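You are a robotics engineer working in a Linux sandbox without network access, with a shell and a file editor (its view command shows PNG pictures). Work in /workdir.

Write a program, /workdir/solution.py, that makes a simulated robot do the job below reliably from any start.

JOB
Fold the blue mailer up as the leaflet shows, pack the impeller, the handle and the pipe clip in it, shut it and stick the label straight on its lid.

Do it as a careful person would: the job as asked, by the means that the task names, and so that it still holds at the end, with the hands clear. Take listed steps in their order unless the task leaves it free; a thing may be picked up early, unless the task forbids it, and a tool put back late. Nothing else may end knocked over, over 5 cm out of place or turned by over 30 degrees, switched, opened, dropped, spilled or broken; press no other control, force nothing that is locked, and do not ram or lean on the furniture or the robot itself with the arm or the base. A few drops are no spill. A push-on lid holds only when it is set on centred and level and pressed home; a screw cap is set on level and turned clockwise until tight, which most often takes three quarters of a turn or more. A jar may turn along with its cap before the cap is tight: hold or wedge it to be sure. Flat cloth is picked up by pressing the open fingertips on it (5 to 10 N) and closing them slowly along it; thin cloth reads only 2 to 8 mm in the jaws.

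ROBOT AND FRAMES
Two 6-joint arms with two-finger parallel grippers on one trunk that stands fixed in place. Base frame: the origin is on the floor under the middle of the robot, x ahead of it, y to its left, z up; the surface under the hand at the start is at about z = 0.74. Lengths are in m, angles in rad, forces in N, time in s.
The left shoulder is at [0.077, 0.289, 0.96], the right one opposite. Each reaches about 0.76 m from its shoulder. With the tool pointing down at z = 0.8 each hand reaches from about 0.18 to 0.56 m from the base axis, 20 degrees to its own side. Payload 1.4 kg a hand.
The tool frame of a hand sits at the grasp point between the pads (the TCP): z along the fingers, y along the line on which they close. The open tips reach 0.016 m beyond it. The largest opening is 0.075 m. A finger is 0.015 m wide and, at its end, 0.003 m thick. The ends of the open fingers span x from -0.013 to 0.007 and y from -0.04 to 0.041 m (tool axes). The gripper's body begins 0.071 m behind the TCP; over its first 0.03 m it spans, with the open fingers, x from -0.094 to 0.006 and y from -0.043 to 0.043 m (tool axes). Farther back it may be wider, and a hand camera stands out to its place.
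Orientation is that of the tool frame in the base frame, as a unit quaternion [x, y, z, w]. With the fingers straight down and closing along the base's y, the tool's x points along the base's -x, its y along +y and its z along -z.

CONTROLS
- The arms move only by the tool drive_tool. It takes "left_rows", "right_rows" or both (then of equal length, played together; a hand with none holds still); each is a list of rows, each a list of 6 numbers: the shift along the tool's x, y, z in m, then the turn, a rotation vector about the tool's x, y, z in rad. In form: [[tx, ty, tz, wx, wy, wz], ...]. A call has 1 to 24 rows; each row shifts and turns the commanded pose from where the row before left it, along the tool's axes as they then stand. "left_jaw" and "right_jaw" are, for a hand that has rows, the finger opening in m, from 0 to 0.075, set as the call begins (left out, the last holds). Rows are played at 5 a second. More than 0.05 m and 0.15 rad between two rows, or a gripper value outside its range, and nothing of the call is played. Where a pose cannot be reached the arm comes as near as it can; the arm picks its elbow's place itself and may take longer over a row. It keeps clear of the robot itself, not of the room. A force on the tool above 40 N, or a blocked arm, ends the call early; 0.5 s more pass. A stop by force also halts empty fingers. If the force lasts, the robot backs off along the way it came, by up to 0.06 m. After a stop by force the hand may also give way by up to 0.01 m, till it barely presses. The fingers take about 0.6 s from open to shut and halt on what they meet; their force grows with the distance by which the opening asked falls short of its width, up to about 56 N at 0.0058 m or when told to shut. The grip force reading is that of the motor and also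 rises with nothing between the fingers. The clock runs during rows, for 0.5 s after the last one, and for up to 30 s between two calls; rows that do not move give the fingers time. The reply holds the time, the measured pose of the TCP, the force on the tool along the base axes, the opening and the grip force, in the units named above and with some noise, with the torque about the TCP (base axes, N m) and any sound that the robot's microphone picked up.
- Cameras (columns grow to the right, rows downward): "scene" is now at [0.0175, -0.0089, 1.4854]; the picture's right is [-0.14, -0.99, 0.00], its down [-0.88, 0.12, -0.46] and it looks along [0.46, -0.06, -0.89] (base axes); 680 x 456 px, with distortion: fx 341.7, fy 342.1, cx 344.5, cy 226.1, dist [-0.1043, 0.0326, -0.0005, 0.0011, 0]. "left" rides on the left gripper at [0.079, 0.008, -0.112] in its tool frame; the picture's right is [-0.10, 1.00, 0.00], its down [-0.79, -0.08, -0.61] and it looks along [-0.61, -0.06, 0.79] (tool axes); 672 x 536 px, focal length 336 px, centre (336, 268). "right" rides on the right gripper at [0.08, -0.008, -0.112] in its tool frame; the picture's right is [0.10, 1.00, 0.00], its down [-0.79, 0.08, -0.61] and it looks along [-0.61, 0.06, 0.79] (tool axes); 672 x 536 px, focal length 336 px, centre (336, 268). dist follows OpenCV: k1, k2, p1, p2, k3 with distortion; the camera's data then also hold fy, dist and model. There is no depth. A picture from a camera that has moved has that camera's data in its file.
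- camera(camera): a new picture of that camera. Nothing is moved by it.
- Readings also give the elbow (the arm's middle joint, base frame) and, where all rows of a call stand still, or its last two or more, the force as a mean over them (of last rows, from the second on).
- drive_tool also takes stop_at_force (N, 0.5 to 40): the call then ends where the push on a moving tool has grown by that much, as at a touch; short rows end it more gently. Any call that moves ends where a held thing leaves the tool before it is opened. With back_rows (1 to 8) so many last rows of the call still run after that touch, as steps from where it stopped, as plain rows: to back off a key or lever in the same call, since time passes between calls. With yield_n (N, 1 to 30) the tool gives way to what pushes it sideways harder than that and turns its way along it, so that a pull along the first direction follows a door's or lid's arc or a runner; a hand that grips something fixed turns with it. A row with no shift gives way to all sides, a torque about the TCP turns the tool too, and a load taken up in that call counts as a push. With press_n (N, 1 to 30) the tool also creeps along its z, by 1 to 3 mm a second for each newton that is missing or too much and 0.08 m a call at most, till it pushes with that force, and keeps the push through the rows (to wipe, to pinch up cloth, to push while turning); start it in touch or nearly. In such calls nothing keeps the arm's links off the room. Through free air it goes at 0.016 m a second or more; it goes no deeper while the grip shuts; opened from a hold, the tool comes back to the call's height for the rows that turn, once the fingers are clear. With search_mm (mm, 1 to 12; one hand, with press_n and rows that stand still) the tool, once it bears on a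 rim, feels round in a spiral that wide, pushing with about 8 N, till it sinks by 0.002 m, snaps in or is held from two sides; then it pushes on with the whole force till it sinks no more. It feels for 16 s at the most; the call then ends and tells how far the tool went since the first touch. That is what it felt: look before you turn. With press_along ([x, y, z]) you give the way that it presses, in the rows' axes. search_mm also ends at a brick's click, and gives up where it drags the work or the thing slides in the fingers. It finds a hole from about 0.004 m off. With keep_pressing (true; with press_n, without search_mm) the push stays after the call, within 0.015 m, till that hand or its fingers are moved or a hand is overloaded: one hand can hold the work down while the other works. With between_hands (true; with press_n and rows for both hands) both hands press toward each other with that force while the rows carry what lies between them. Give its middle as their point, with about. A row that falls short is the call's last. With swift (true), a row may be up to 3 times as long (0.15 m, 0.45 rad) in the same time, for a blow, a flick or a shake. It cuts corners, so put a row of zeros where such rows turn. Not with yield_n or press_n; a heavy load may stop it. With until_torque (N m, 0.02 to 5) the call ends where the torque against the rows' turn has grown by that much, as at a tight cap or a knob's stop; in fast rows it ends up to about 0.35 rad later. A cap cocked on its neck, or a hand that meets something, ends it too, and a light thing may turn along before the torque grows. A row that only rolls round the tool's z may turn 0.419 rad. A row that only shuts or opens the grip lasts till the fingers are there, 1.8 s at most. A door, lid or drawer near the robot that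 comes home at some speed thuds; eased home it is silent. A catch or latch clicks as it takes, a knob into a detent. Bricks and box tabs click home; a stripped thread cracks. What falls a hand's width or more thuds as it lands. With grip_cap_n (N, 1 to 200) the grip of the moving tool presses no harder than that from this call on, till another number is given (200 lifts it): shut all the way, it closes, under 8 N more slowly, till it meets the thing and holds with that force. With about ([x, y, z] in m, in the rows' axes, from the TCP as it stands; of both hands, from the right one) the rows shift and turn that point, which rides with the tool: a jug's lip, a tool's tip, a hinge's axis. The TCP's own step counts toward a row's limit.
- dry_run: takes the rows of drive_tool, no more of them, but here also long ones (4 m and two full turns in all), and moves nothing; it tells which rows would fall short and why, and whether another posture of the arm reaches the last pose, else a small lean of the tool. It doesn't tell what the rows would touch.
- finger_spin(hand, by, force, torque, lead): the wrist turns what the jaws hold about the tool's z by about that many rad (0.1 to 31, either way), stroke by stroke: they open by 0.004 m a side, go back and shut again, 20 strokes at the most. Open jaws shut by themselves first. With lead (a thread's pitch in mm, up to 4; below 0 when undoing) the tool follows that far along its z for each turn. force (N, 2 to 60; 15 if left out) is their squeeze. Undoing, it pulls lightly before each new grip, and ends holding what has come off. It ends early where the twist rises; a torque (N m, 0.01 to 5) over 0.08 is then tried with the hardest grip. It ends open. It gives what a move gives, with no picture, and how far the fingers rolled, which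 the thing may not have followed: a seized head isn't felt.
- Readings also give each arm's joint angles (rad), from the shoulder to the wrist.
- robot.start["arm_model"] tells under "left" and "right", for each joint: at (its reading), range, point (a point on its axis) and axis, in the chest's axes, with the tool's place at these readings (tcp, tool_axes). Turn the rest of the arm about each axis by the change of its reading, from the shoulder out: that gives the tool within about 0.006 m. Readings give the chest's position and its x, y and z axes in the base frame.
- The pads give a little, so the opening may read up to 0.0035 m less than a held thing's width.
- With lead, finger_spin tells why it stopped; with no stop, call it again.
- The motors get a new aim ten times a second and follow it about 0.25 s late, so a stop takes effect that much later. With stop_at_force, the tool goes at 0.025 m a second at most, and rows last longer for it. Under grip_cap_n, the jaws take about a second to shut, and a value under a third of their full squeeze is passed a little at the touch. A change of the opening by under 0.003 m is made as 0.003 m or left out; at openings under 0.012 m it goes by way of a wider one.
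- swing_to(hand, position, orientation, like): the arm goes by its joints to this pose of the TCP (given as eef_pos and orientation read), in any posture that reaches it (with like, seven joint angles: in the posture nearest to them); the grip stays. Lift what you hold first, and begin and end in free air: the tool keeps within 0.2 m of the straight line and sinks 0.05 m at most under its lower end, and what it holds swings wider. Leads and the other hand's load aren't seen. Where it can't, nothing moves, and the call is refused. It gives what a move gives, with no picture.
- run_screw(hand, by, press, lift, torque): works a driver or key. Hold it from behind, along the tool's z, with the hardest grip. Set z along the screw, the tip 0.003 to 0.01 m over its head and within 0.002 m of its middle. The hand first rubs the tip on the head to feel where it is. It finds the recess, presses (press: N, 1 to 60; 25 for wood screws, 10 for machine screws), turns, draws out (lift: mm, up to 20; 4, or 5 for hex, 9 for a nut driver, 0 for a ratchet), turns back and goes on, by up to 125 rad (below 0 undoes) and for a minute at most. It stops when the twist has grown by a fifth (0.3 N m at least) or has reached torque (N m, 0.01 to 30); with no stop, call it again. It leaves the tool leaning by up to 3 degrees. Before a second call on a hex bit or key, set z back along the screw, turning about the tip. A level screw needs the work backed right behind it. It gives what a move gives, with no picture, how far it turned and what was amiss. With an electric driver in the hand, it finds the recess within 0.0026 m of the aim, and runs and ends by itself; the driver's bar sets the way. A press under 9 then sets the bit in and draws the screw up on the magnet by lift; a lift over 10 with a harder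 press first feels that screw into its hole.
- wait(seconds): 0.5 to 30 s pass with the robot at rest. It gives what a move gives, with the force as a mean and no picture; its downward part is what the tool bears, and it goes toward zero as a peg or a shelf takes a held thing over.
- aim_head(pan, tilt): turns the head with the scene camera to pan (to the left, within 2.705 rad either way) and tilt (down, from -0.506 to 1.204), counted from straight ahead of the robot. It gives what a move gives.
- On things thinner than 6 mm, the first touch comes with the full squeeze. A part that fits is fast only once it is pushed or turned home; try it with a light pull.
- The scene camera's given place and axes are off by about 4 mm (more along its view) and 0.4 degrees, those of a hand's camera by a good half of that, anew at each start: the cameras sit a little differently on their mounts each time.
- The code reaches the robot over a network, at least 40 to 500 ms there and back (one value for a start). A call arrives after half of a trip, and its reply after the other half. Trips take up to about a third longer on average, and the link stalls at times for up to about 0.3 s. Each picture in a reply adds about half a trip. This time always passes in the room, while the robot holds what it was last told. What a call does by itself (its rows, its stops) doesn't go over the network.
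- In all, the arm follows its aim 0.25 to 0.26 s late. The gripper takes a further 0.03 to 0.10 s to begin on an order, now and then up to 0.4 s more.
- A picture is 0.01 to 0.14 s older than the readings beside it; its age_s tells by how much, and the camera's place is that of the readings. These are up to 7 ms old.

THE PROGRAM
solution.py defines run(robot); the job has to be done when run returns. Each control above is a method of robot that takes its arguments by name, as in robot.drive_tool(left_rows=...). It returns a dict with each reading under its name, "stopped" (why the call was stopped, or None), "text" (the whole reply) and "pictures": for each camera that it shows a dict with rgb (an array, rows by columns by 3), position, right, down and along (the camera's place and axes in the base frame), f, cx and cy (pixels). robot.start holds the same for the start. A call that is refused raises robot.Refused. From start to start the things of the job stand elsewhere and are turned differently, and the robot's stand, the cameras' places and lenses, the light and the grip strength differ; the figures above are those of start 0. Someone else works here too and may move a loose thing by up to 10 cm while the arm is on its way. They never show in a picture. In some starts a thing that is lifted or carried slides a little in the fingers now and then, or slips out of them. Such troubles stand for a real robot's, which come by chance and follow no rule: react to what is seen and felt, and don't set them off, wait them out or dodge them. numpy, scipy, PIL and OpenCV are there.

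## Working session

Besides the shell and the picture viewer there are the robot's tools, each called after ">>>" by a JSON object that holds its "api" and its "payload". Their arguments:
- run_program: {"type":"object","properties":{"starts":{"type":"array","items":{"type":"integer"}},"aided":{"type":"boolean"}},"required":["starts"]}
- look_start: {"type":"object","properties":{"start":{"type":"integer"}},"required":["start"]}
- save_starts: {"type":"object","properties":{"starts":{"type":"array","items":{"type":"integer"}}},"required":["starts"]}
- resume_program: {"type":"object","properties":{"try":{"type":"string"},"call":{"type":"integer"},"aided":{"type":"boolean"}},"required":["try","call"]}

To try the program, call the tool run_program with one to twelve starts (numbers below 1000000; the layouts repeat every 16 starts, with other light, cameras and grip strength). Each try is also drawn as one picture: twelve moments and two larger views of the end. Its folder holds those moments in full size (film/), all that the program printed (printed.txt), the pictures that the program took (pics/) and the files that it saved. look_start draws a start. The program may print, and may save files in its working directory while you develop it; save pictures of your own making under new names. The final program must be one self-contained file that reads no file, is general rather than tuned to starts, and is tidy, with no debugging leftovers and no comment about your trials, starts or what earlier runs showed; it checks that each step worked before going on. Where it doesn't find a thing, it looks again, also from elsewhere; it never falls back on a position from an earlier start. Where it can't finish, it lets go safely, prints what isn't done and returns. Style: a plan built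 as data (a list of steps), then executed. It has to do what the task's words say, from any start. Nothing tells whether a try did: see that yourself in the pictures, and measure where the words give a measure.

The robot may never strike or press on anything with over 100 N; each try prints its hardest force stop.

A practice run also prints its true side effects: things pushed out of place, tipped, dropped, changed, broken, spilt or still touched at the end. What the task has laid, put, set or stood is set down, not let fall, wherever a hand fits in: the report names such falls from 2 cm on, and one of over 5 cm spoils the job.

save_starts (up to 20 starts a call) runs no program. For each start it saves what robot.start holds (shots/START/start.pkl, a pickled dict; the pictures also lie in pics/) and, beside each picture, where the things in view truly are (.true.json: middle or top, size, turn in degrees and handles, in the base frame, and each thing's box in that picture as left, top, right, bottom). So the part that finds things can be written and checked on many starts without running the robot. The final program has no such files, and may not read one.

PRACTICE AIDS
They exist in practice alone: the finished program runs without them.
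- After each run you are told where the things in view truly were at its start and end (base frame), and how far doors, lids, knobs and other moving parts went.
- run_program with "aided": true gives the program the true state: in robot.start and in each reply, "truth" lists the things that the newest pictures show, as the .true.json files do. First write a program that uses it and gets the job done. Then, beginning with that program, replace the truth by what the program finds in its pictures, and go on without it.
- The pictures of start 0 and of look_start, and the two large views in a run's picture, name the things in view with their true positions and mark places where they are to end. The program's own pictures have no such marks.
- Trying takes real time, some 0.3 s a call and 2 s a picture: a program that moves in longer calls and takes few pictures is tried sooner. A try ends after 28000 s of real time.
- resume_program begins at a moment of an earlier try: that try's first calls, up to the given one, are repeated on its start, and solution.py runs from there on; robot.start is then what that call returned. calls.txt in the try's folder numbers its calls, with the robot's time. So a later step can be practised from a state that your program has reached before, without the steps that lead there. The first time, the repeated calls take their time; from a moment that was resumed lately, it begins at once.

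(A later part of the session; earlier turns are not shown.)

```bash
cd /workdir/src; cat i_label.py; cat j_plan.py
```

```text
# ---------------------------------------------------------------- the label

LIP = 30.3
LABEL_HOME = pose(np.array([-42.5, -17, LID_TOP]) * MM)
FAR_EDGE = np.array([LABEL_LONG * MM, 0, 0])


class Pinch:
    """The right hand's hold on a front corner of the label: which corner, and how the hand comes to it."""

    def __init__(self, corner, skew, flip, rise):
        self.corner, self.rise, self.last_rise = corner, rise, rise
        self.reach = min(18, 24 * cos(rise))
        self.jaw = min(75, 2 * (self.reach * sin(rise) + 15) / cos(rise))
        self.on_lip = pose((-self.reach * MM, corner * 42 * MM, 0), about("z", skew) @ about("y", 90) @ about("z", 90 * flip))

    def place(self, label, rise, back=0):
        """The fingertips' pose with the label's lip bent up by rise degrees."""
        return label @ pose((LIP * MM, 0, 0), about("y", rise)) @ self.on_lip @ pose((0, 0, -back * MM))

    def lookout(self, label):
        """A pose over the pinch from which the hand's camera sees the whole label."""
        axes = self.place(label, self.rise)[:3, :3]
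        return pose(carry(label, FAR_EDGE / 2) + axes @ (0.005, 0.085 * np.sign(axes[2, 1]), -0.06), axes)

    def peel(self, label):
        """The way that prises the corner up and draws the label off sideways."""
        hinge = np.array([0, self.corner * 30 * MM, 0])
        return [self.place(label @ pose(np.array([0, -self.corner * inward, up]) * MM)
                           @ pivot(hinge, (self.corner * roll * DEG, 0, 0)), self.rise)
                for inward, up, roll in ((0, 2, 20), (6, 20, 20), (15, 45, 10), (20, 80, 0))]

    def hull(self, tip):
        """Corners round the held label, however it droops."""
        lip = tip @ inverse(self.on_lip)
        corners = np.c_[oblong(-LIP - 5, LABEL_LONG - LIP + 5, LABEL_WIDE / 2 + 8), np.zeros(4)] * MM
        return np.vstack([carry(lip @ pose(axes=about("y", bend)), corners) for bend in (-25, 25)])

    def lay(self, home, slope, rise, up=0):
        """The fingertips' pose with the label's far edge at its place, and the label sloping up from it."""
        return self.place(raised(home, up) @ pivot(FAR_EDGE, (0, slope * DEG, 0)), rise - slope)


def plan_pinch(rig, home):
    """The pinch, and the lip's rise on the lid, that leave the right arm most room at both ends."""
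    label, options = rig.label.pose, []
    for corner, skew, flip in product((1, -1), (0, -15, 15, -30, -45), (-1, 1)):
        ends = [[], []]
        for rise in (30, 45, 60):
            pinch = Pinch(corner, skew, flip, rise)
            path = [pinch.place(label, rise, 25), pinch.place(label, rise), *pinch.peel(label)]
            room = rig.room("right", path, pinch.jaw, partial(to_feeder, rig))[-1]
            ends[0].append((min(room, 0.012) - rise * 1e-4, rise, pinch))
            path = [pinch.lay(home, rise, rise, 40), pinch.lay(home, 16, rise), pinch.lay(home, 16, rise) @ pose((0, 0, -0.045))]
            ends[1].append((min(rig.room("right", path, 14)[-1], 0.012) - rise * 1e-4, rise))
        (first, _, pinch), (second, rise) = max(ends[0]), max(ends[1])
        options.append((min(first, second) - abs(skew) * 5e-5 - 0.001 * (corner < 0), len(options), pinch, rise))
    room, _, pinch, rise = max(options)
    if room < -0.012:
        raise Trouble("the right hand can't reach the label")
    rig.show(f"pinch {room*1e3:.1f} corner {pinch.corner} rise {pinch.rise} {rise} z {pinch.on_lip[:3,2]*10} x {pinch.on_lip[:3,0]*10}")
    pinch.last_rise = rise
    return pinch


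def on_feeder(rig, hand, doubt, least):
    """Whether the hand's camera shows the least share of the label's edge, about so many mm from where it was last seen."""
    found, share = fit_sheet(rig.picture(hand), rig.label.pose, LABEL, (doubt, doubt, 0.8 * doubt, 1.5, 1.5, 1 + doubt / 6))
    rig.show(f"  label {share:.2f} {(inverse(rig.label.pose)@found)[:3,3]*1e3} {turn_of(inverse(rig.label.pose)@found)/DEG}")
    if share > least:
        rig.label.pose = found
    return share > least


def see_label(rig, hand, doubt):
    if not any(on_feeder(rig, hand, doubt * factor, least) for factor, least in ((1, 0.78), (1.8, 0.78), (1, 0.65))):
        raise Trouble("the label isn't where it was")
    return rig.label.pose


def label_miss(rig, hand, slope):
    """How the label's far edge lies off its place on the lid, as a level move in the base frame or None, and its slope."""
    view = rig.picture(hand)
    rig.mailer.fit(view)
    meant = rig.mailer.frame @ LABEL_HOME @ pose(FAR_EDGE)
    tilted = meant @ pose(axes=about("y", slope))
    found, share = fit_sheet(view, tilted, oblong(-LABEL_LONG, 0, LABEL_WIDE / 2), (7, 7, 2, 4, 1 + slope / 5, 4))
    across = found[:3, 1]
    level = pose((*found[:2, 3], meant[2, 3]), turn(UP * np.arctan2(-across[0], across[1])))
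    rig.show(f"  miss {share:.2f} {(inverse(meant)@found)[:3,3]*1e3} {turn_of(inverse(meant)@level)[2]/DEG:.1f} {turn_of(inverse(meant)@found)/DEG} {rig.lab()}")
    return level @ inverse(meant) if share > 0.4 else None, -np.arcsin(found[2, 0]) / DEG


def take_label(rig):
    """Pinch a corner of the label's lip and peel the label off its feeder."""
    hand, arm = "right", rig.arms["right"]
    if rig.pinch or "lid" in rig.mailer.laden:
        return
    step_back(rig)
    fetch(rig)
    find_label(rig)
    pinch, label = plan_pinch(rig, rig.mailer.frame @ LABEL_HOME), rig.label.pose
    is_free = rig.room(hand, [pinch.lookout(label)], pinch.jaw, partial(to_feeder, rig))[-1] > -0.004
    rig.show(f"lookout {is_free}")
    rig.travel(hand, pinch.lookout(label) if is_free else pinch.peel(label)[-1], jaw=pinch.jaw)
    label = see_label(rig, hand, 12)
    rig.move(hand, [raised(pinch.place(label, pinch.rise, 25), 25), pinch.place(label, pinch.rise, 25)], step=12, settle=1)
    label = see_label(rig, hand, 4)
    rig.move(hand, pinch.place(label, pinch.rise), step=6, settle=4)
    rig.call("camera", camera=hand); rig.show(f"at {carry(inverse(label),arm.tip[:3,3])*1e3} meant {carry(inverse(label),arm.goal[:3,3])*1e3}")
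    if np.linalg.norm((arm.tip - arm.goal)[:3, 3]) > 5 * MM:
        raise Trouble("the fingers don't get to the label's lip")
    rig.move(hand, arm.goal, jaw=0, rest=6)
    rig.call("camera", camera=hand); rig.show(f"shut {carry(inverse(label),arm.tip[:3,3])*1e3} {rig.lab()}", hand)
    if arm.jaw > 2.5 * MM:
        raise Trouble("the fingers have shut on more than the label")
    for target, pull in zip(pinch.peel(label), (3, 3, 1, 0)):
        rig.move(hand, target, step=4, swing=4, force=pull * UP, loaded=True)
        rig.call("camera", camera=hand); rig.show(f"peel {(arm.tip-target)[:3,3]*1e3} {rig.lab()}", hand)
        if (target - arm.tip)[2, 3] > 11 * MM:
            raise Trouble("the label doesn't come off its feeder")
    if on_feeder(rig, hand, 5, 0.65):
        raise Trouble("the label has stayed on its feeder")
    rig.pinch = pinch


def lay_label(rig):
    """Set the label's far edge on the lid, trim its place under the other hand's camera, and lay it down."""
    hand, other, arm, pinch = "right", "left", rig.arms["right"], rig.pinch

    def watch():
        before = rig.mailer.frame
        for camera in (other, hand):
            rig.look(camera, pinch.hull(arm.tip))
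        rig.show(f"  watch {off_by(before, rig.mailer.frame)} {rig.odd}")
        if np.any(np.greater(off_by(before, rig.mailer.frame), (15, 6))):
            raise Trouble("the mailer has been moved")

    if not pinch:
        return
    rise = pinch.last_rise
    rig.travel(hand, pinch.lay(rig.mailer.frame @ LABEL_HOME, rise + 12, rise, 45), loaded=True)
    rig.travel(other, rig.at(48, 64, LID_TOP + 150, aim(other, 95, 25)), jaw=0)
    watch()
    home = rig.mailer.frame @ LABEL_HOME
    rig.move(hand, [pinch.lay(home, rise + 12, rise, 8), pinch.lay(home, 30, rise, 2)], step=10, settle=1, loaded=True)
    watch()
    rig.move(other, rig.at(24, 28, LID_TOP + 60, aim(other, 95, 25)))
    for _ in range(4):
        miss, _ = label_miss(rig, other, 28)
        if miss is None or np.all(np.less(off_by(miss @ home, home), (2, 1))):
            break
        home = inverse(miss) @ pose((arm.tip - arm.goal)[:3, 3] * (1, 1, 0)) @ home
        rig.move(hand, pinch.lay(home, 30, rise, 2), step=4, swing=2, settle=2, loaded=True)
    rig.move(hand, [pinch.lay(home, slope, rise) for slope in (23, 16)], step=3, settle=1, loaded=True)
    rig.show("low")
    hold(rig, other, 28, -20 + pinch.corner * 25, (95, 25, 0), 12, LID_TOP, over=30)
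    rig.pinch = None
    rig.mailer.laden.add("lid")
    rig.move(hand, pose(arm.tip[:3, 3], arm.goal[:3, :3]), jaw=12, rest=4)
    rig.move(hand, [arm.goal @ pose((0, 0, -back * MM)) for back in (15, 45)], step=4, force=[-3 * arm.goal[:3, 2], (0, 0, 0)])
    rig.call("camera", camera=hand); rig.show(f"out {rig.lab()}", hand, other)
    let_go(rig, other, 60)
    park(rig, other)
    park(rig, hand)


def press_label(rig):
    """Dab the label down all over with the open fingertips, from the far edge to the lip, and the lid with it."""
    hand = "left"

    def inspect():
        rig.travel(hand, rig.at(0, 15, LID_TOP + 70, aim(hand, 95, 25)), jaw=75)
        rig.mailer.shaken(3, 1.5)
        miss, slope = label_miss(rig, hand, 0)
        if miss is None:
            raise Trouble("the label doesn't show on the lid")
        return inverse(rig.mailer.frame) @ miss @ rig.mailer.frame @ LABEL_HOME, slope

    def dab(x, y, up):
        return rig.mailer.frame @ label @ pose(np.array([x, y, up]) * MM, aim(hand, 30, 20))

    rig.check_place()
    label, slope = inspect()
    for spots in (list(product((76, 45, 15), (20, 0, -20))), [(15, 10)], [(30, 10)]):
        rig.move(hand, dab(*spots[0], 50), jaw=38, settle=1)
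        rig.mailer.fit(rig.picture(hand))
        for x, y in spots:
            rig.move(hand, dab(x, y, 14), step=12, settle=1)
            rig.move(hand, [dab(x, y, 2), dab(x, y, 0), dab(x, y, 0)], step=4, force=np.outer((0, 4, 8), -UP), rest=4)
            rig.move(hand, [dab(x, y, up) for up in (0, 0, 0, 3, 14)], step=4, force=np.outer((5, 2, 0, 0, 0), -UP))
            rig.call("camera", camera=hand); rig.show(f"dab", hand)
        rig.move(hand, dab(x, y, 45))
        label, slope = inspect()
        if slope < 0.5:
            break
    park(rig, hand)
    if np.any(np.greater(off_by(label, LABEL_HOME), (15, 5))):
        raise Trouble("the label doesn't lie straight on the lid")
    if slope > 3:
        raise Trouble("the lid doesn't stay down")


# ---------------------------------------------------------------- the plan

def find_mailer(rig):
    """Search the flat blank all over the table."""
    grid = np.arange(0.22, 0.66, 0.06), np.arange(-0.32, 0.2, 0.06), range(0, 360, 30)
    for pan in (0, -0.25, 0.25):
        rig.call("aim_head", pan=pan, tilt=1.08)
        fit = rig.mailer.relocate(rig.picture("scene"), *grid)
        if fit > 0.85 and rig.mailer.update(rig.picture("scene"))[1].sum() > 100:
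            return
    raise Trouble("the mailer is nowhere to be seen")


def find_label(rig):
    """Look for the label with the head's camera, then with the right hand's from several places."""
    if rig.label.search(rig.picture("scene"), (0.38, -0.38), 0.23):
        return
    for x, y in ((0.36, -0.42), (0.36, -0.28), (0.26, -0.36)):
        rig.travel("right", pose((x, y, 0.98), aim("right", 0, 0)), jaw=75)
        if rig.label.search(rig.picture("right"), (x + 0.1, y), (0.2, 0.16)):
            return park(rig, "right")
    raise Trouble("the label is nowhere to be seen")


def look_round(rig):
    for hand in HANDS:
        park(rig, hand)
    find_mailer(rig)
    find_label(rig)
    for part in rig.parts.values():
        find_part(rig, part)
    rig.show(f"found {rig.label.score:.2f} {[round(float(p.score),2) for p in rig.parts.values()]}")


def step_back(rig):
    for hand in HANDS:
        park(rig, hand)
    rig.look("scene")
    rig.show("back")


def left_of_feeder(rig, least, gap):
    """The nearest y, from least on, that is a gap left of the feeder."""
    corners = np.c_[oblong(OVERHANG, OVERHANG + 120, 60), np.zeros(4)] * MM
    return max(least, carry(rig.label.pose, corners)[:, 1].max() + gap)


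def lay_out(rig):
    """Square the flat blank to the robot, near enough for both hands."""
    if rig.mailer.angle("back") < 12:
        shove(rig, 0.325, left_of_feeder(rig, 0.02, 0.26), 0)


def move_on(rig):
    """Make room in front of the blank."""
    if rig.mailer.angle("front") < 40:
        shove(rig, 0.42, left_of_feeder(rig, 0.075, 0.26), 0, (14, 4))


def fetch(rig):
    """Bring the mailer back if it has strayed from its place: by a wall, if one stands free."""
    if rig.home is None or rig.is_home(28, 9):
        return
    if rig.mailer.angle("front") < 40 or rig.mailer.angle("lid") > 30:
        return shove(rig, *rig.home, (18, 6))
    hand = "left" if rig.mailer.x[1] + rig.home[1] > 0.2 else "right"
    take, leave = (grip_wall, let_wall_go) if rig.mailer.angle("tuck") > 35 else (hold_front, let_front_go)
    park(rig, OTHER[hand])
    rig.travel(hand, rig.spot(hand, -70, 150, 170, 80, 15, 10), jaw=40)
    take(rig, hand)
    carry_box(rig, hand, *rig.home)
    leave(rig, hand)
    park(rig, hand)


def make_way(rig):
    """Make room for the right hand between the blank and the feeder."""
    carry_box(rig, "left", 0.41, min(0.23, left_of_feeder(rig, 0.2, 0.385)))


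def turn_to_shut(rig):
    """Turn the box so that both hands reach its lid, clear of the feeder."""
    carry_box(rig, "right", 0.395, left_of_feeder(rig, 0.02, 0.28), 30)


PLAN = [
    ("finding the things", [(look_round,)]),
    *[(f"putting the {name} aside", [(clear_away, name)]) for name in HANDLING],
    ("raising the back wall", [
        (step_back,), (lay_out,), (prise_wing, "left"), (lift_back, "left"), (raise_back, "left")]),
    ("flattening the lid's wing", [(flatten_wing, "left")]),
    ("folding the left side wall", [
        (step_back,), (move_on,), (raise_front, "right"), (hold_front, "right"), (right_back, "left"),
        (fold_ear, "left", "back"), (fold_ear, "left", "front"), (lift_wall, "left", 137, 18), (right_back, "left"),
        (right_front, "right"), (curl_wall, "left"), (wipe_wall, "left"), (lock_wall, "left")]),
    ("folding the right side wall", [
        (hold_wall, "left"), (let_front_go, "right"), (make_way,),
        (fold_ear, "right", "back"), (fold_ear, "right", "front"), (lift_wall, "right", 90, 15),
        (curl_wall, "right"), (wipe_wall, "right"), (lock_wall, "right")]),
    ("setting the box ready", [
        (let_wall_go, "right"), (park, "right"), (hold_wall, "left"), (carry_box, "left", 0.425, 0.06),
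        (let_wall_go, "left"), (step_back,)]),
    *[(f"packing the {name}", [(pack, name)]) for name in HANDLING],
    ("folding the tuck flap and the right wing", [
        (fetch,), (grip_wall, "left"), (fold_tuck, "right"), (fold_wing, "right"), (let_wall_go, "left")]),
    ("folding the left wing", [
        (grip_wall, "right"), (fold_wing, "left"), (park, "left"), (turn_to_shut,), (let_wall_go, "right")]),
    ("shutting the lid", [(pin_box, "right"), (shut_lid, "left"), (unpin_box, "right")]),
    ("laying the label on the lid", [(take_label,), (lay_label,)]),
    ("pressing the label down", [(press_label,)]),
]
TRIES = 4


# ---------------------------------------------------------------- carrying it out

def withdraw(rig, hand):
    """Put back the part that a hand holds, open it and draw it out the way its fingers point."""
    arm = rig.arms[hand]
    if hand == "left" and rig.taken_from is not None and arm.jaw > 5 * MM:
        height = max(90, (arm.tip[2, 3] - TABLE) / MM)
        rig.move(hand, [pose((*place[:2, 3], TABLE + height * MM), place[:3, :3]) for place in (arm.tip, rig.taken_from)])
        set_down(rig, rig.taken_from)
    if arm.tip[2, 3] < 1.0 and not (hand == "right" and rig.pinch):
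        rig.move(hand, arm.tip, jaw=np.clip(arm.jaw / MM + 10, 25, 75), grip_cap_n=200, rest=4)
        rig.move(hand, arm.goal @ pose((0, 0, -0.07)), step=10)
        rig.move(hand, pose((*arm.goal[:2, 3], max(0.97, arm.goal[2, 3])), arm.goal[:3, :3]))


def stand_clear(rig):
    """Let go safely and take both hands out of the way, the one that holds the mailer last."""
    hands = sorted(HANDS, key=lambda hand: hand == rig.mailer.holder)
    rig.mailer.ride(None)
    for action, hand in product((withdraw, park), hands):
        with suppress(Trouble):
            action(rig, hand)
    rig.taken_from = None


def take_stock(rig):
    """See afresh where the mailer is and how its panels stand."""
    mailer = rig.mailer
    for name in CREASES:
        if name not in mailer.settled:
            mailer.expect(name, settles(mailer.angle(name)) if mailer.angle(name) > 100 else mailer.angle(name), 6)
    rig.find_again()
    for hand in rig.free_hands if mailer.angle("back") > 12 else ():
        with suppress(Trouble):
            rig.travel(hand, rig.spot(hand, -20, 170, 215, 80, 5, -15), jaw=75)
            rig.look(hand)
            park(rig, hand)
    rig.show("stock "+" ".join(f"{short(n)}{mailer.angle(n):.0f}/{rig.fresh.get(n,'?')}" for n in CREASES))


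def carry_out(rig, plan):
    """Do the stages in turn. After a trouble, let go, look and take the stage up again."""
    for done, (purpose, steps) in enumerate(plan):
        for attempt in range(TRIES):
            try:
                if attempt and done:
                    take_stock(rig)
                    fetch(rig)
                for step, *arguments in steps:
                    step(rig, *arguments)
                break
            except Trouble as trouble:
                print(f"Trouble in {purpose}: {trouble}.")
                stand_clear(rig)
        else:
            return print("Not done: " + "; ".join(purpose for purpose, _ in plan[done:]) + ".")
    print("The mailer is folded, packed, shut and labelled.")
```

```bash
cd /workdir/src; cat d_xfind.py e_rig.py
```

```text
# ---------------------------------------------------------------- searching

class Chart:
    """A picture redrawn on a level plane. Rows run along x, columns along y."""

    def __init__(self, view, height, centre, reach, cell):
        self.cell = cell
        self.corner = np.subtract(centre[:2], reach)
        x, y = np.meshgrid(*[low + np.arange(2 * r / cell) * cell for low, r in
                             zip(self.corner, np.broadcast_to(reach, 2))], indexing="ij")
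        self.places = np.dstack([x, y])
        points = np.c_[x.ravel(), y.ravel(), np.full(x.size, height)]
        self.pixels = view.project(points).reshape(*x.shape, 2).astype(np.float32)
        ahead = view.depth(points) > 0.6 * np.linalg.norm(points - view.eye, axis=1)
        self.seen = ahead.reshape(x.shape) & ~view.covered(self.pixels)

    def draw(self, image):
        return cv2.remap(image.astype(np.float32), self.pixels, None, cv2.INTER_LINEAR) * self.seen

    def stamp(self, shapes, radius):
        """Outlines (in metres about the middle), each with its value, as a small square map."""
        n = int(radius / self.cell)
        fine = np.zeros((3 * (2 * n + 1),) * 2, np.float32)
        for outline, value in shapes:
            cv2.fillPoly(fine, [np.round(3 * (outline[:, 1::-1] / self.cell + n) + 1).astype(np.int32)], value)
        return cv2.GaussianBlur(cv2.resize(fine, (2 * n + 1,) * 2, interpolation=cv2.INTER_AREA), (0, 0), 0.6)

    def match(self, image, stamps, centre, reach):
        """The best fit within reach of any of the stamps, which are given by their yaw: score (1 at best), x, y, yaw."""
        def spread(values, kernel):
            return cv2.filter2D(values.astype(np.float32), -1, kernel, borderType=cv2.BORDER_CONSTANT)

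        evidence, best = self.draw(image), (-1, 0, 0, 0)
        near = np.all(np.abs(self.places - centre[:2]) <= reach, 2)
        for yaw, (stamp, window) in stamps.items():
            own = spread(0.25 + 0.75 * self.seen, stamp ** 2)
            scores = 2 * spread(evidence, stamp) / (spread(evidence ** 2, window) + np.maximum(own, 0.6 * (stamp ** 2).sum()))
            k = np.unravel_index(np.where(near, scores, -1).argmax(), scores.shape)
            best = max(best, (scores[k], *self.places[k], yaw))
        return best


def ring(radius, start, end, centre=0.0):
    return [(radius * cos(a), centre + radius * sin(a)) for a in np.linspace(start, end, 24)]


def oblong(x0, x1, y, middle=0):
    return [(x0, middle - y), (x1, middle - y), (x1, middle + y), (x0, middle + y)]


def coloured(low, high, view):
    """Where the picture has a strong colour with a hue between these degrees."""
    hue, saturation, value = cv2.split(cv2.cvtColor(view.rgb / 255, cv2.COLOR_RGB2HSV))
    inside = np.minimum(hue - low, high - hue) / 4
    return np.clip(inside, 0, 1) * np.clip((saturation - 0.3) / 0.2, 0, 1) * (value > 0.1)


def lighter(view, size):
    """How much lighter than its surroundings each pixel is, as a ratio's logarithm."""
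    grey = view.rgb.mean(2)
    small = cv2.resize(grey, None, fx=0.25, fy=0.25, interpolation=cv2.INTER_AREA)
    around = cv2.medianBlur(np.clip(small, 0, 255).astype(np.uint8), size)
    return np.log((grey + 8) / (cv2.resize(around, grey.shape[::-1]) + 8.0))


def white(view):
    colourless = view.rgb.min(2) > 0.72 * view.rgb.max(2)
    return np.clip((lighter(view, 35 if view.name in HANDS else 11) - 0.04) / 0.16, 0, 1) * colourless


def contrast(view):
    """1 where the picture is as light as anything within a finger's width on the feeder's level, -1 where it is as dark."""
    size = int(0.026 * view.focus[0] * -view.pose[2, 2] / (view.eye[2] - FEEDER_TOP)) | 1
    grey = cv2.GaussianBlur(view.rgb.min(2), (0, 0), size / 16)
    light, dark = (extreme(grey, np.ones((size, size), np.uint8)) for extreme in (cv2.dilate, cv2.erode))
    return np.clip(2.5 * (2 * grey - light - dark) / (1.04 * light - dark + 3), -1, 1)


class Thing:
    """Something with a known outline (mm) at a known height, the score that is sure to be it, and where it was last seen."""

    def __init__(self, name, test, height, shapes, sure=0.7, yaws=range(0, 360, 6), margin=7):
        self.name, self.test, self.height, self.sure, self.yaws, self.margin = name, test, height, sure, yaws, margin
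        self.shapes = [(np.c_[outline, np.zeros(len(outline))] * MM, value) for outline, value in shapes]
        self.radius = max(np.linalg.norm(outline, axis=1).max() for outline, _ in self.shapes)
        self.pose = None

    def search(self, view, centre, reach, least=None):
        """Look for it within reach of the centre. Returns whether it is there."""
        def stamps(yaws):
            made = {}
            for yaw in yaws:
                stamp = chart.stamp([(outline @ about("z", yaw).T, value) for outline, value in self.shapes],
                                    self.radius + (self.margin + 3) * MM)
                edge = np.ones((2 * int(self.margin * MM / chart.cell) + 1,) * 2, np.uint8)
                made[yaw] = stamp, cv2.dilate((np.abs(stamp) > 0.1).astype(np.float32), edge)
            return made

        evidence = self.test(view)
        chart = Chart(view, self.height, centre, np.add(reach, self.radius), 2.5 * MM)
        _, x, y, yaw = chart.match(evidence, stamps(self.yaws), centre, np.add(reach, 0.02))
        chart = Chart(view, self.height, (x, y), self.radius + 0.02, MM)
        yaws = yaw + np.arange(-6, 7, 1.5) if len(self.yaws) > 1 else self.yaws
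        self.score, x, y, yaw = chart.match(evidence, stamps(yaws), (x, y), 0.015)
        found = self.score > (least or self.sure)
        if found:
            self.pose = pose((x, y, self.height), about("z", yaw))
        return found


def make_parts():
    bar = [(47.5, -15), (47.5, 4), (36.5, 15), (-36.5, 15), (-47.5, 4), (-47.5, -15),
           (-36.5, -15), (-36.5, -1), (-31, 4), (31, 4), (36.5, -1), (36.5, -15)]
    plate = [(-27, -20), (27, -20), (27, -12), (-27, -12)]
    clasp = ring(20.5, 118, 422, 2.5) + ring(15, 422, 118, 2.5)
    return {part.name: part for part in (
        Thing("handle", partial(coloured, 38, 68), TABLE + 9 * MM, [(bar, 1)], 0.65),
        Thing("impeller", partial(coloured, 4, 36), TABLE + 7 * MM, [(ring(26.5, 0, 360), 1)], yaws=[0]),
        Thing("pipe clip", white, TABLE + 15 * MM, [(plate, 1), (clasp, 1)], 0.82))}


LABEL_LONG, LABEL_WIDE, OVERHANG = 91, 100, 23
LABEL = oblong(0, LABEL_LONG, LABEL_WIDE / 2)
FEEDER_TOP = TABLE + 75 * MM


def make_label():
    """The label on its feeder. Its origin is the middle of the edge that stands out."""
    feeder, text, bar_code = oblong(OVERHANG, LABEL_LONG + 11, 60), oblong(42, 86, 32, 11), oblong(11, 25, 32, 2)
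    shapes = [(feeder, -1), (LABEL, 1), (text, 0), (bar_code, -1)]
    return Thing("label", contrast, FEEDER_TOP, shapes, yaws=range(-48, 49, 6), margin=0)


def fit_sheet(view, place, outline, sigma):
    """Fit the outline (mm) of a white sheet to a picture, from a guess of its pose with this doubt (mm, degrees).

    Returns the pose, and the share of the edge in view that matches."""
    sheet = Panel("", None, None, None, outline)
    rim, out, grey = sheet.rim[:, :3], sheet.rim[:, 3:], view.rgb.min(2)
    colourless = cv2.blur(view.tint, (5, 5)) < 0.15
    cov = np.diag(np.square(np.multiply(sigma, [MM] * 3 + [DEG] * 3)))
    change, steps = np.zeros(6), np.arange(-40, 40.1, 0.5)

    def drawn(x, points):
        return view.project(carry(place @ pose(x[:3], turn(x[3:])), points))

    for k in range(10):
        pixels = drawn(change, rim)
        along = drawn(change, rim + np.cross(out, UP) * MM) - pixels
        normals = along[:, ::-1] * (1, -1) / np.linalg.norm(along, axis=1)[:, None]
        normals *= np.sign(((drawn(change, rim + out * MM) - pixels) * normals).sum(1))[:, None]
        jac = np.array([((drawn(change + 1e-4 * unit, rim) - pixels) * normals).sum(1) * 1e4 for unit in np.eye(6)]).T
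        spread = np.hypot(1, np.sqrt(((jac @ cov) * jac).sum(1)) * 0.55 ** k)
        line = pixels[:, None] + normals[:, None] * steps[None, :, None]
        shade, covered = view.sample(grey, line), view.covered(line)
        paper = np.percentile(view.sample(grey, drawn(change, rim - out * 12 * MM)), 80)
        inside = np.min([np.roll(shade, n, 1) for n in (3, 6, 9)], 0)
        outside = np.max([np.roll(shade, -n, 1) for n in (3, 6, 9)], 0)
        slope = np.roll(shade, 1, 1) - np.roll(shade, -1, 1)
        good = (inside > 0.72 * paper) & (outside < 0.9 * inside) & (np.abs(steps) < np.minimum(35, 3 * spread)[:, None])
        good &= ~np.roll(covered, 4, 1) & ~np.roll(covered, -4, 1) & np.roll(view.sample(colourless, line, order=0), 9, 1)
        miss, ok = steps[np.where(good, slope, -1).argmax(1)], good.any(1)
        step = np.zeros(6)
        for _ in range(4):
            weight = ok / spread / (1 + ((miss - jac @ step) / spread) ** 2) ** 2
            step = np.linalg.solve(np.linalg.inv(cov) + jac.T @ (weight[:, None] * jac),
                                   jac.T @ (weight * miss) - np.linalg.solve(cov, change))
        change += step
    shown = ~view.covered(pixels)
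    return place @ pose(change[:3], turn(change[3:])), (ok & (np.abs(miss) < 1.6)).sum() / max(shown.sum(), len(rim) / 2)
# ---------------------------------------------------------------- the robot

class Rig:
    """The robot's controls in terms of true fingertip poses, and what is known of the scene."""

    def __init__(self, robot):
        self.robot = robot
        self.arms = {hand: Arm(hand, robot.start) for hand in HANDS}
        self.mailer = Tracker(self.arms)
        self.parts, self.label = make_parts(), make_label()
        self.clicks = 0
        self.home = self.taken_from = self.pinch = None

    def call(self, control, **arguments):
        try:
            reply = getattr(self.robot, control)(**arguments)
        except self.robot.Refused as refusal:
            raise Trouble(f"{control} was refused: {refusal}") from None
        self.clicks += sum(line.count("click") for line in reply["text"].split("\n") if line.startswith("heard"))
        if "left_joint angles" in reply:
            for arm in self.arms.values():
                arm.read(reply)
            self.mailer.follow_holder()
        return reply

    def wait(self, seconds):
        self.call("wait", seconds=float(seconds))

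    @property
    def free_hands(self):
        return ("left",) if self.pinch else HANDS

    def picture(self, camera, *hulls):
        view = View(camera, self.call("camera", camera=camera)["pictures"][camera])
        self.mailer.prepare(view, *hulls)
        return view

    def look(self, camera, *hulls):
        """Fit the mailer to a new picture, but for the hulls. Where that surprises, make sure that nobody has moved it."""
        mailer, view = self.mailer, self.picture(camera, *hulls)
        kept, frame = (mailer.x.copy(), mailer.cov.copy()), mailer.frame
        centre = carry(inverse(view.pose), frame[:3, 3])
        _, match = mailer.update(view)
        jump = np.linalg.norm(carry(view.pose, centre) - mailer.frame[:3, 3])
        self.odd=(jump,mailer.agreement(view),match.sum(),len(match))
        if not mailer.holder and (jump > 0.012 or mailer.agreement(view) < 0.87 or match.sum() < 0.55 * len(match)):
            mailer.x, mailer.cov = kept
            self.check_place(*hulls)
            mailer.update(view)
            if mailer.agreement(view) < 0.65:
                raise Trouble("the mailer isn't where it should be")

    def check_place(self, *hulls):
        """See with the head's camera whether the mailer still stands where it should."""
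        mailer, view = self.mailer, self.picture("scene", *hulls)
        kept, frame, before = (mailer.x.copy(), mailer.cov.copy()), mailer.frame, mailer.overlap(view)[0]
        mailer.search_near(view)
        shift, turned = off_by(frame, mailer.frame)
        self.show(f"  check {shift:.0f} {turned:.0f} {before:.0f} {mailer.overlap(view)[0]:.0f} {mailer.agreement(view):.2f}")
        if (shift < 10 and turned < 4) or mailer.overlap(view)[0] < max(before, 20) + 60:
            mailer.x, mailer.cov = kept
            mailer.place_camera(view)
        elif shift > 20:
            raise Trouble("the mailer has been moved")

    def find_again(self, *bounds):
        if self.mailer.search_near(self.picture("scene"), *bounds) < 0.8:
            raise Trouble("the mailer isn't where it should be")

    def measure(self, name, likely, low, high, *cameras):
        """A crease's angle in degrees, from the first of the cameras that sees its panel well."""
        self.mailer.expect(name, likely, 10)
        for camera in cameras:
            if self.mailer.find(self.picture(camera), name, low, high) >= 8 and self.mailer.doubt(name) < 2:
                return self.mailer.angle(name)
        return None

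    def is_home(self, mm, degrees):
        """Whether the mailer stands that near the place to which it was last taken."""
        x, y, yaw = self.home
        return np.all(np.less(off_by(self.mailer.frame, pose((x, y, TABLE), about("z", yaw))), (mm, degrees)))

    def spot(self, hand, x, y, z, *attitude):
        """A pose in the mailer's frame, with y counted toward the hand's own side."""
        return self.at(x, SIGN[hand] * y, z, aim(hand, *attitude))

    def at(self, x, y, z, axes):
        """A pose given in the mailer's frame, in millimetres."""
        return self.mailer.frame @ pose(np.array([x, y, z]) * MM, axes)

    def along(self, x, y, z):
        return self.mailer.frame[:3, :3] @ np.array([x, y, z], float)

    def where(self, hand):
        """The fingertips in the mailer's frame, in millimetres."""
        return carry(inverse(self.mailer.frame), self.arms[hand].tip[:3, 3]) / MM

    def room(self, hand, path, jaw, *obstacles):
        """How much room (m) the arm has along a path, to its joints' ends, the robot and the obstacles.

        Each obstacle gives its distances from points while the hand is at the k-th pose.
        Returns the least room up to each pose."""
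        arm, other, q, least, out = self.arms[hand], self.arms[OTHER[hand]], None, 0.03, []
        theirs, their_radii = other.balls(other.wanted, other.jaw)
        for k, target in enumerate(path):
            q = arm.posture(target, q)
            if q is None:
                break
            middles, radii = arm.balls(q, jaw * MM)
            plinth = np.linalg.norm(np.maximum(middles[:, ::2] - PLINTH, 0), axis=1) - 0.012
            gaps = [plinth, (cdist(middles, theirs) - their_radii).min(1) - 0.012, middles[:, 2] - TABLE + 0.01]
            gaps += [obstacle(middles, k) for obstacle in obstacles]
            least = min(least, np.min(gaps - radii), np.abs(arm.limits.T - q).min() / 10 - 0.006)
            out.append(least)
            if least < 0:
                break
        return np.array(out + [-1] * (len(path) - len(out)))

    def travel(self, hand, target, **options):
        """Go to a pose by the joints."""
        arm = self.arms[hand]
        q = arm.posture(target)
        if q is None:
            raise Trouble(f"the {hand} hand can't reach {np.round(target[:3, 3], 3).tolist()}")
        steps = np.linspace(arm.wanted, q, 2 + int(np.abs(q - arm.wanted).max() / 0.1))[1:]
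        self.move(hand, [arm.chain(k + arm.offset)[0] @ TIP for k in steps], step=60, swing=12, **options)

    def play(self, commands, rest, options):
        """Send joint commands to the arms as rows, followed by rest rows that stand still."""
        rows = {hand: [] for hand in commands}
        for k in range(max(map(len, commands.values())) + rest):
            ends = {hand: (self.arms[hand].sent, qs[min(k, len(qs) - 1)]) for hand, qs in commands.items()}
            steps = [self.arms[hand].step(*ends[hand]) for hand in ends]
            n = 1 + int(max(max(np.linalg.norm(s[:3]) / 0.045, np.linalg.norm(s[3:]) / 0.135) for s in steps))
            for hand, (a, b) in ends.items():
                qs = np.linspace(a, b, n + 1)
                rows[hand] += [self.arms[hand].step(*pair).tolist() for pair in zip(qs, qs[1:])]
                self.arms[hand].sent = b
        for k in range(0, len(rows[hand]), 24):
            reply = self.call("drive_tool", **{hand + "_rows": rows[hand][k:k + 24] for hand in rows}, **options)
            if reply["stopped"]:
                for hand in rows:
                    self.arms[hand].resync()
                if len(rows) == 1:
                    idle = self.arms[OTHER[hand]]
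                    kept, idle.sent = idle.sent, idle.q.copy()
                    self.play({idle.hand: [kept]}, 1, {})
                kind = Slipped if "left the tool" in reply["text"] else Trouble
                raise kind(f"the move was cut short: {reply['stopped']}")
            if "out of reach" in reply["text"]:
                for hand in rows:
                    self.rebase(hand)
                short = max(map(float, re.findall(r"short by ([\d.]+) m", reply["text"])), default=0)
                if short > 0.015 or k + 24 < len(rows[hand]):
                    raise Trouble("a pose is out of reach")

    def rebase(self, hand):
        """Give the arm its command anew as a pose, so that no error of the rows before lives on."""
        arm = self.arms[hand]
        arm.resync()
        arm.lag_up, arm.lag_down = LAG_UP, LAG_DOWN
        tool = arm.chain(arm.q)[0]
        with suppress(Trouble):
            self.call("swing_to", hand=hand, position=tool[:3, 3].tolist(), like=np.insert(arm.q, 2, 0).tolist(),
                      orientation=Rotation.from_matrix(tool[:3, :3]).as_quat().tolist())

    def move(self, hand, targets, force=(0, 0, 0), step=25, swing=6, jaw=None, settle=0, rest=2, contact=TIP,
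             loaded=False, **options):
        """Take the fingertips through the targets, step mm and swing degrees a row.

        force is the push of the fingertips (one, or one for each target); settle is how often a
        remaining miss is corrected. Unless the hand is loaded, card that leaves the fingers is no trouble."""
        arm = self.arms[hand]
        targets = targets if isinstance(targets, list) else [targets]
        path, forces = [arm.goal], []
        for target, push in zip(targets, np.broadcast_to(force, (len(targets), 3))):
            piece = between(path[-1], target, step * MM, swing * DEG)
            path += piece
            forces += [push] * len(piece)
        if jaw is not None:
            options[hand + "_jaw"] = jaw * MM
        before, path = arm.q, path[1:]
        for again in (True, True, True, False):
            try:
                self.play({hand: arm.commands(path, forces, contact)}, rest, options)
                break
            except Slipped:
                if loaded or not again:
                    raise
                k = np.argmin([np.linalg.norm((place - arm.tip)[:3, 3]) for place in path])
                path, forces = path[k:], forces[k:]
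        self.trim(hand, path[-1], forces[-1], before, settle)
        if settle and not np.any(force) and arm.has_strayed():
            self.show(f"  strayed {hand} {(arm.sent-arm.load-arm.q)*1e3} {(arm.tip-path[-1])[:3,3]*1e3}")
            self.rebase(hand)
            before = arm.q
            self.play({hand: arm.commands(path[-1:], forces[-1:])}, 1, {})
            self.trim(hand, path[-1], forces[-1], before, 4)
            self.show(f"  trimmed {(arm.tip-path[-1])[:3,3]*1e3}")

    def trim(self, hand, target, force, before, times):
        """Correct the miss that is left after a move from the joint readings before."""
        arm = self.arms[hand]
        for _ in range(times):
            if np.linalg.norm((arm.tip - target)[:3, 3]) < 0.9 * MM:
                break
            arm.learn(before)
            before = arm.q
            self.play({hand: arm.commands([target], [force])}, 1, {})
```

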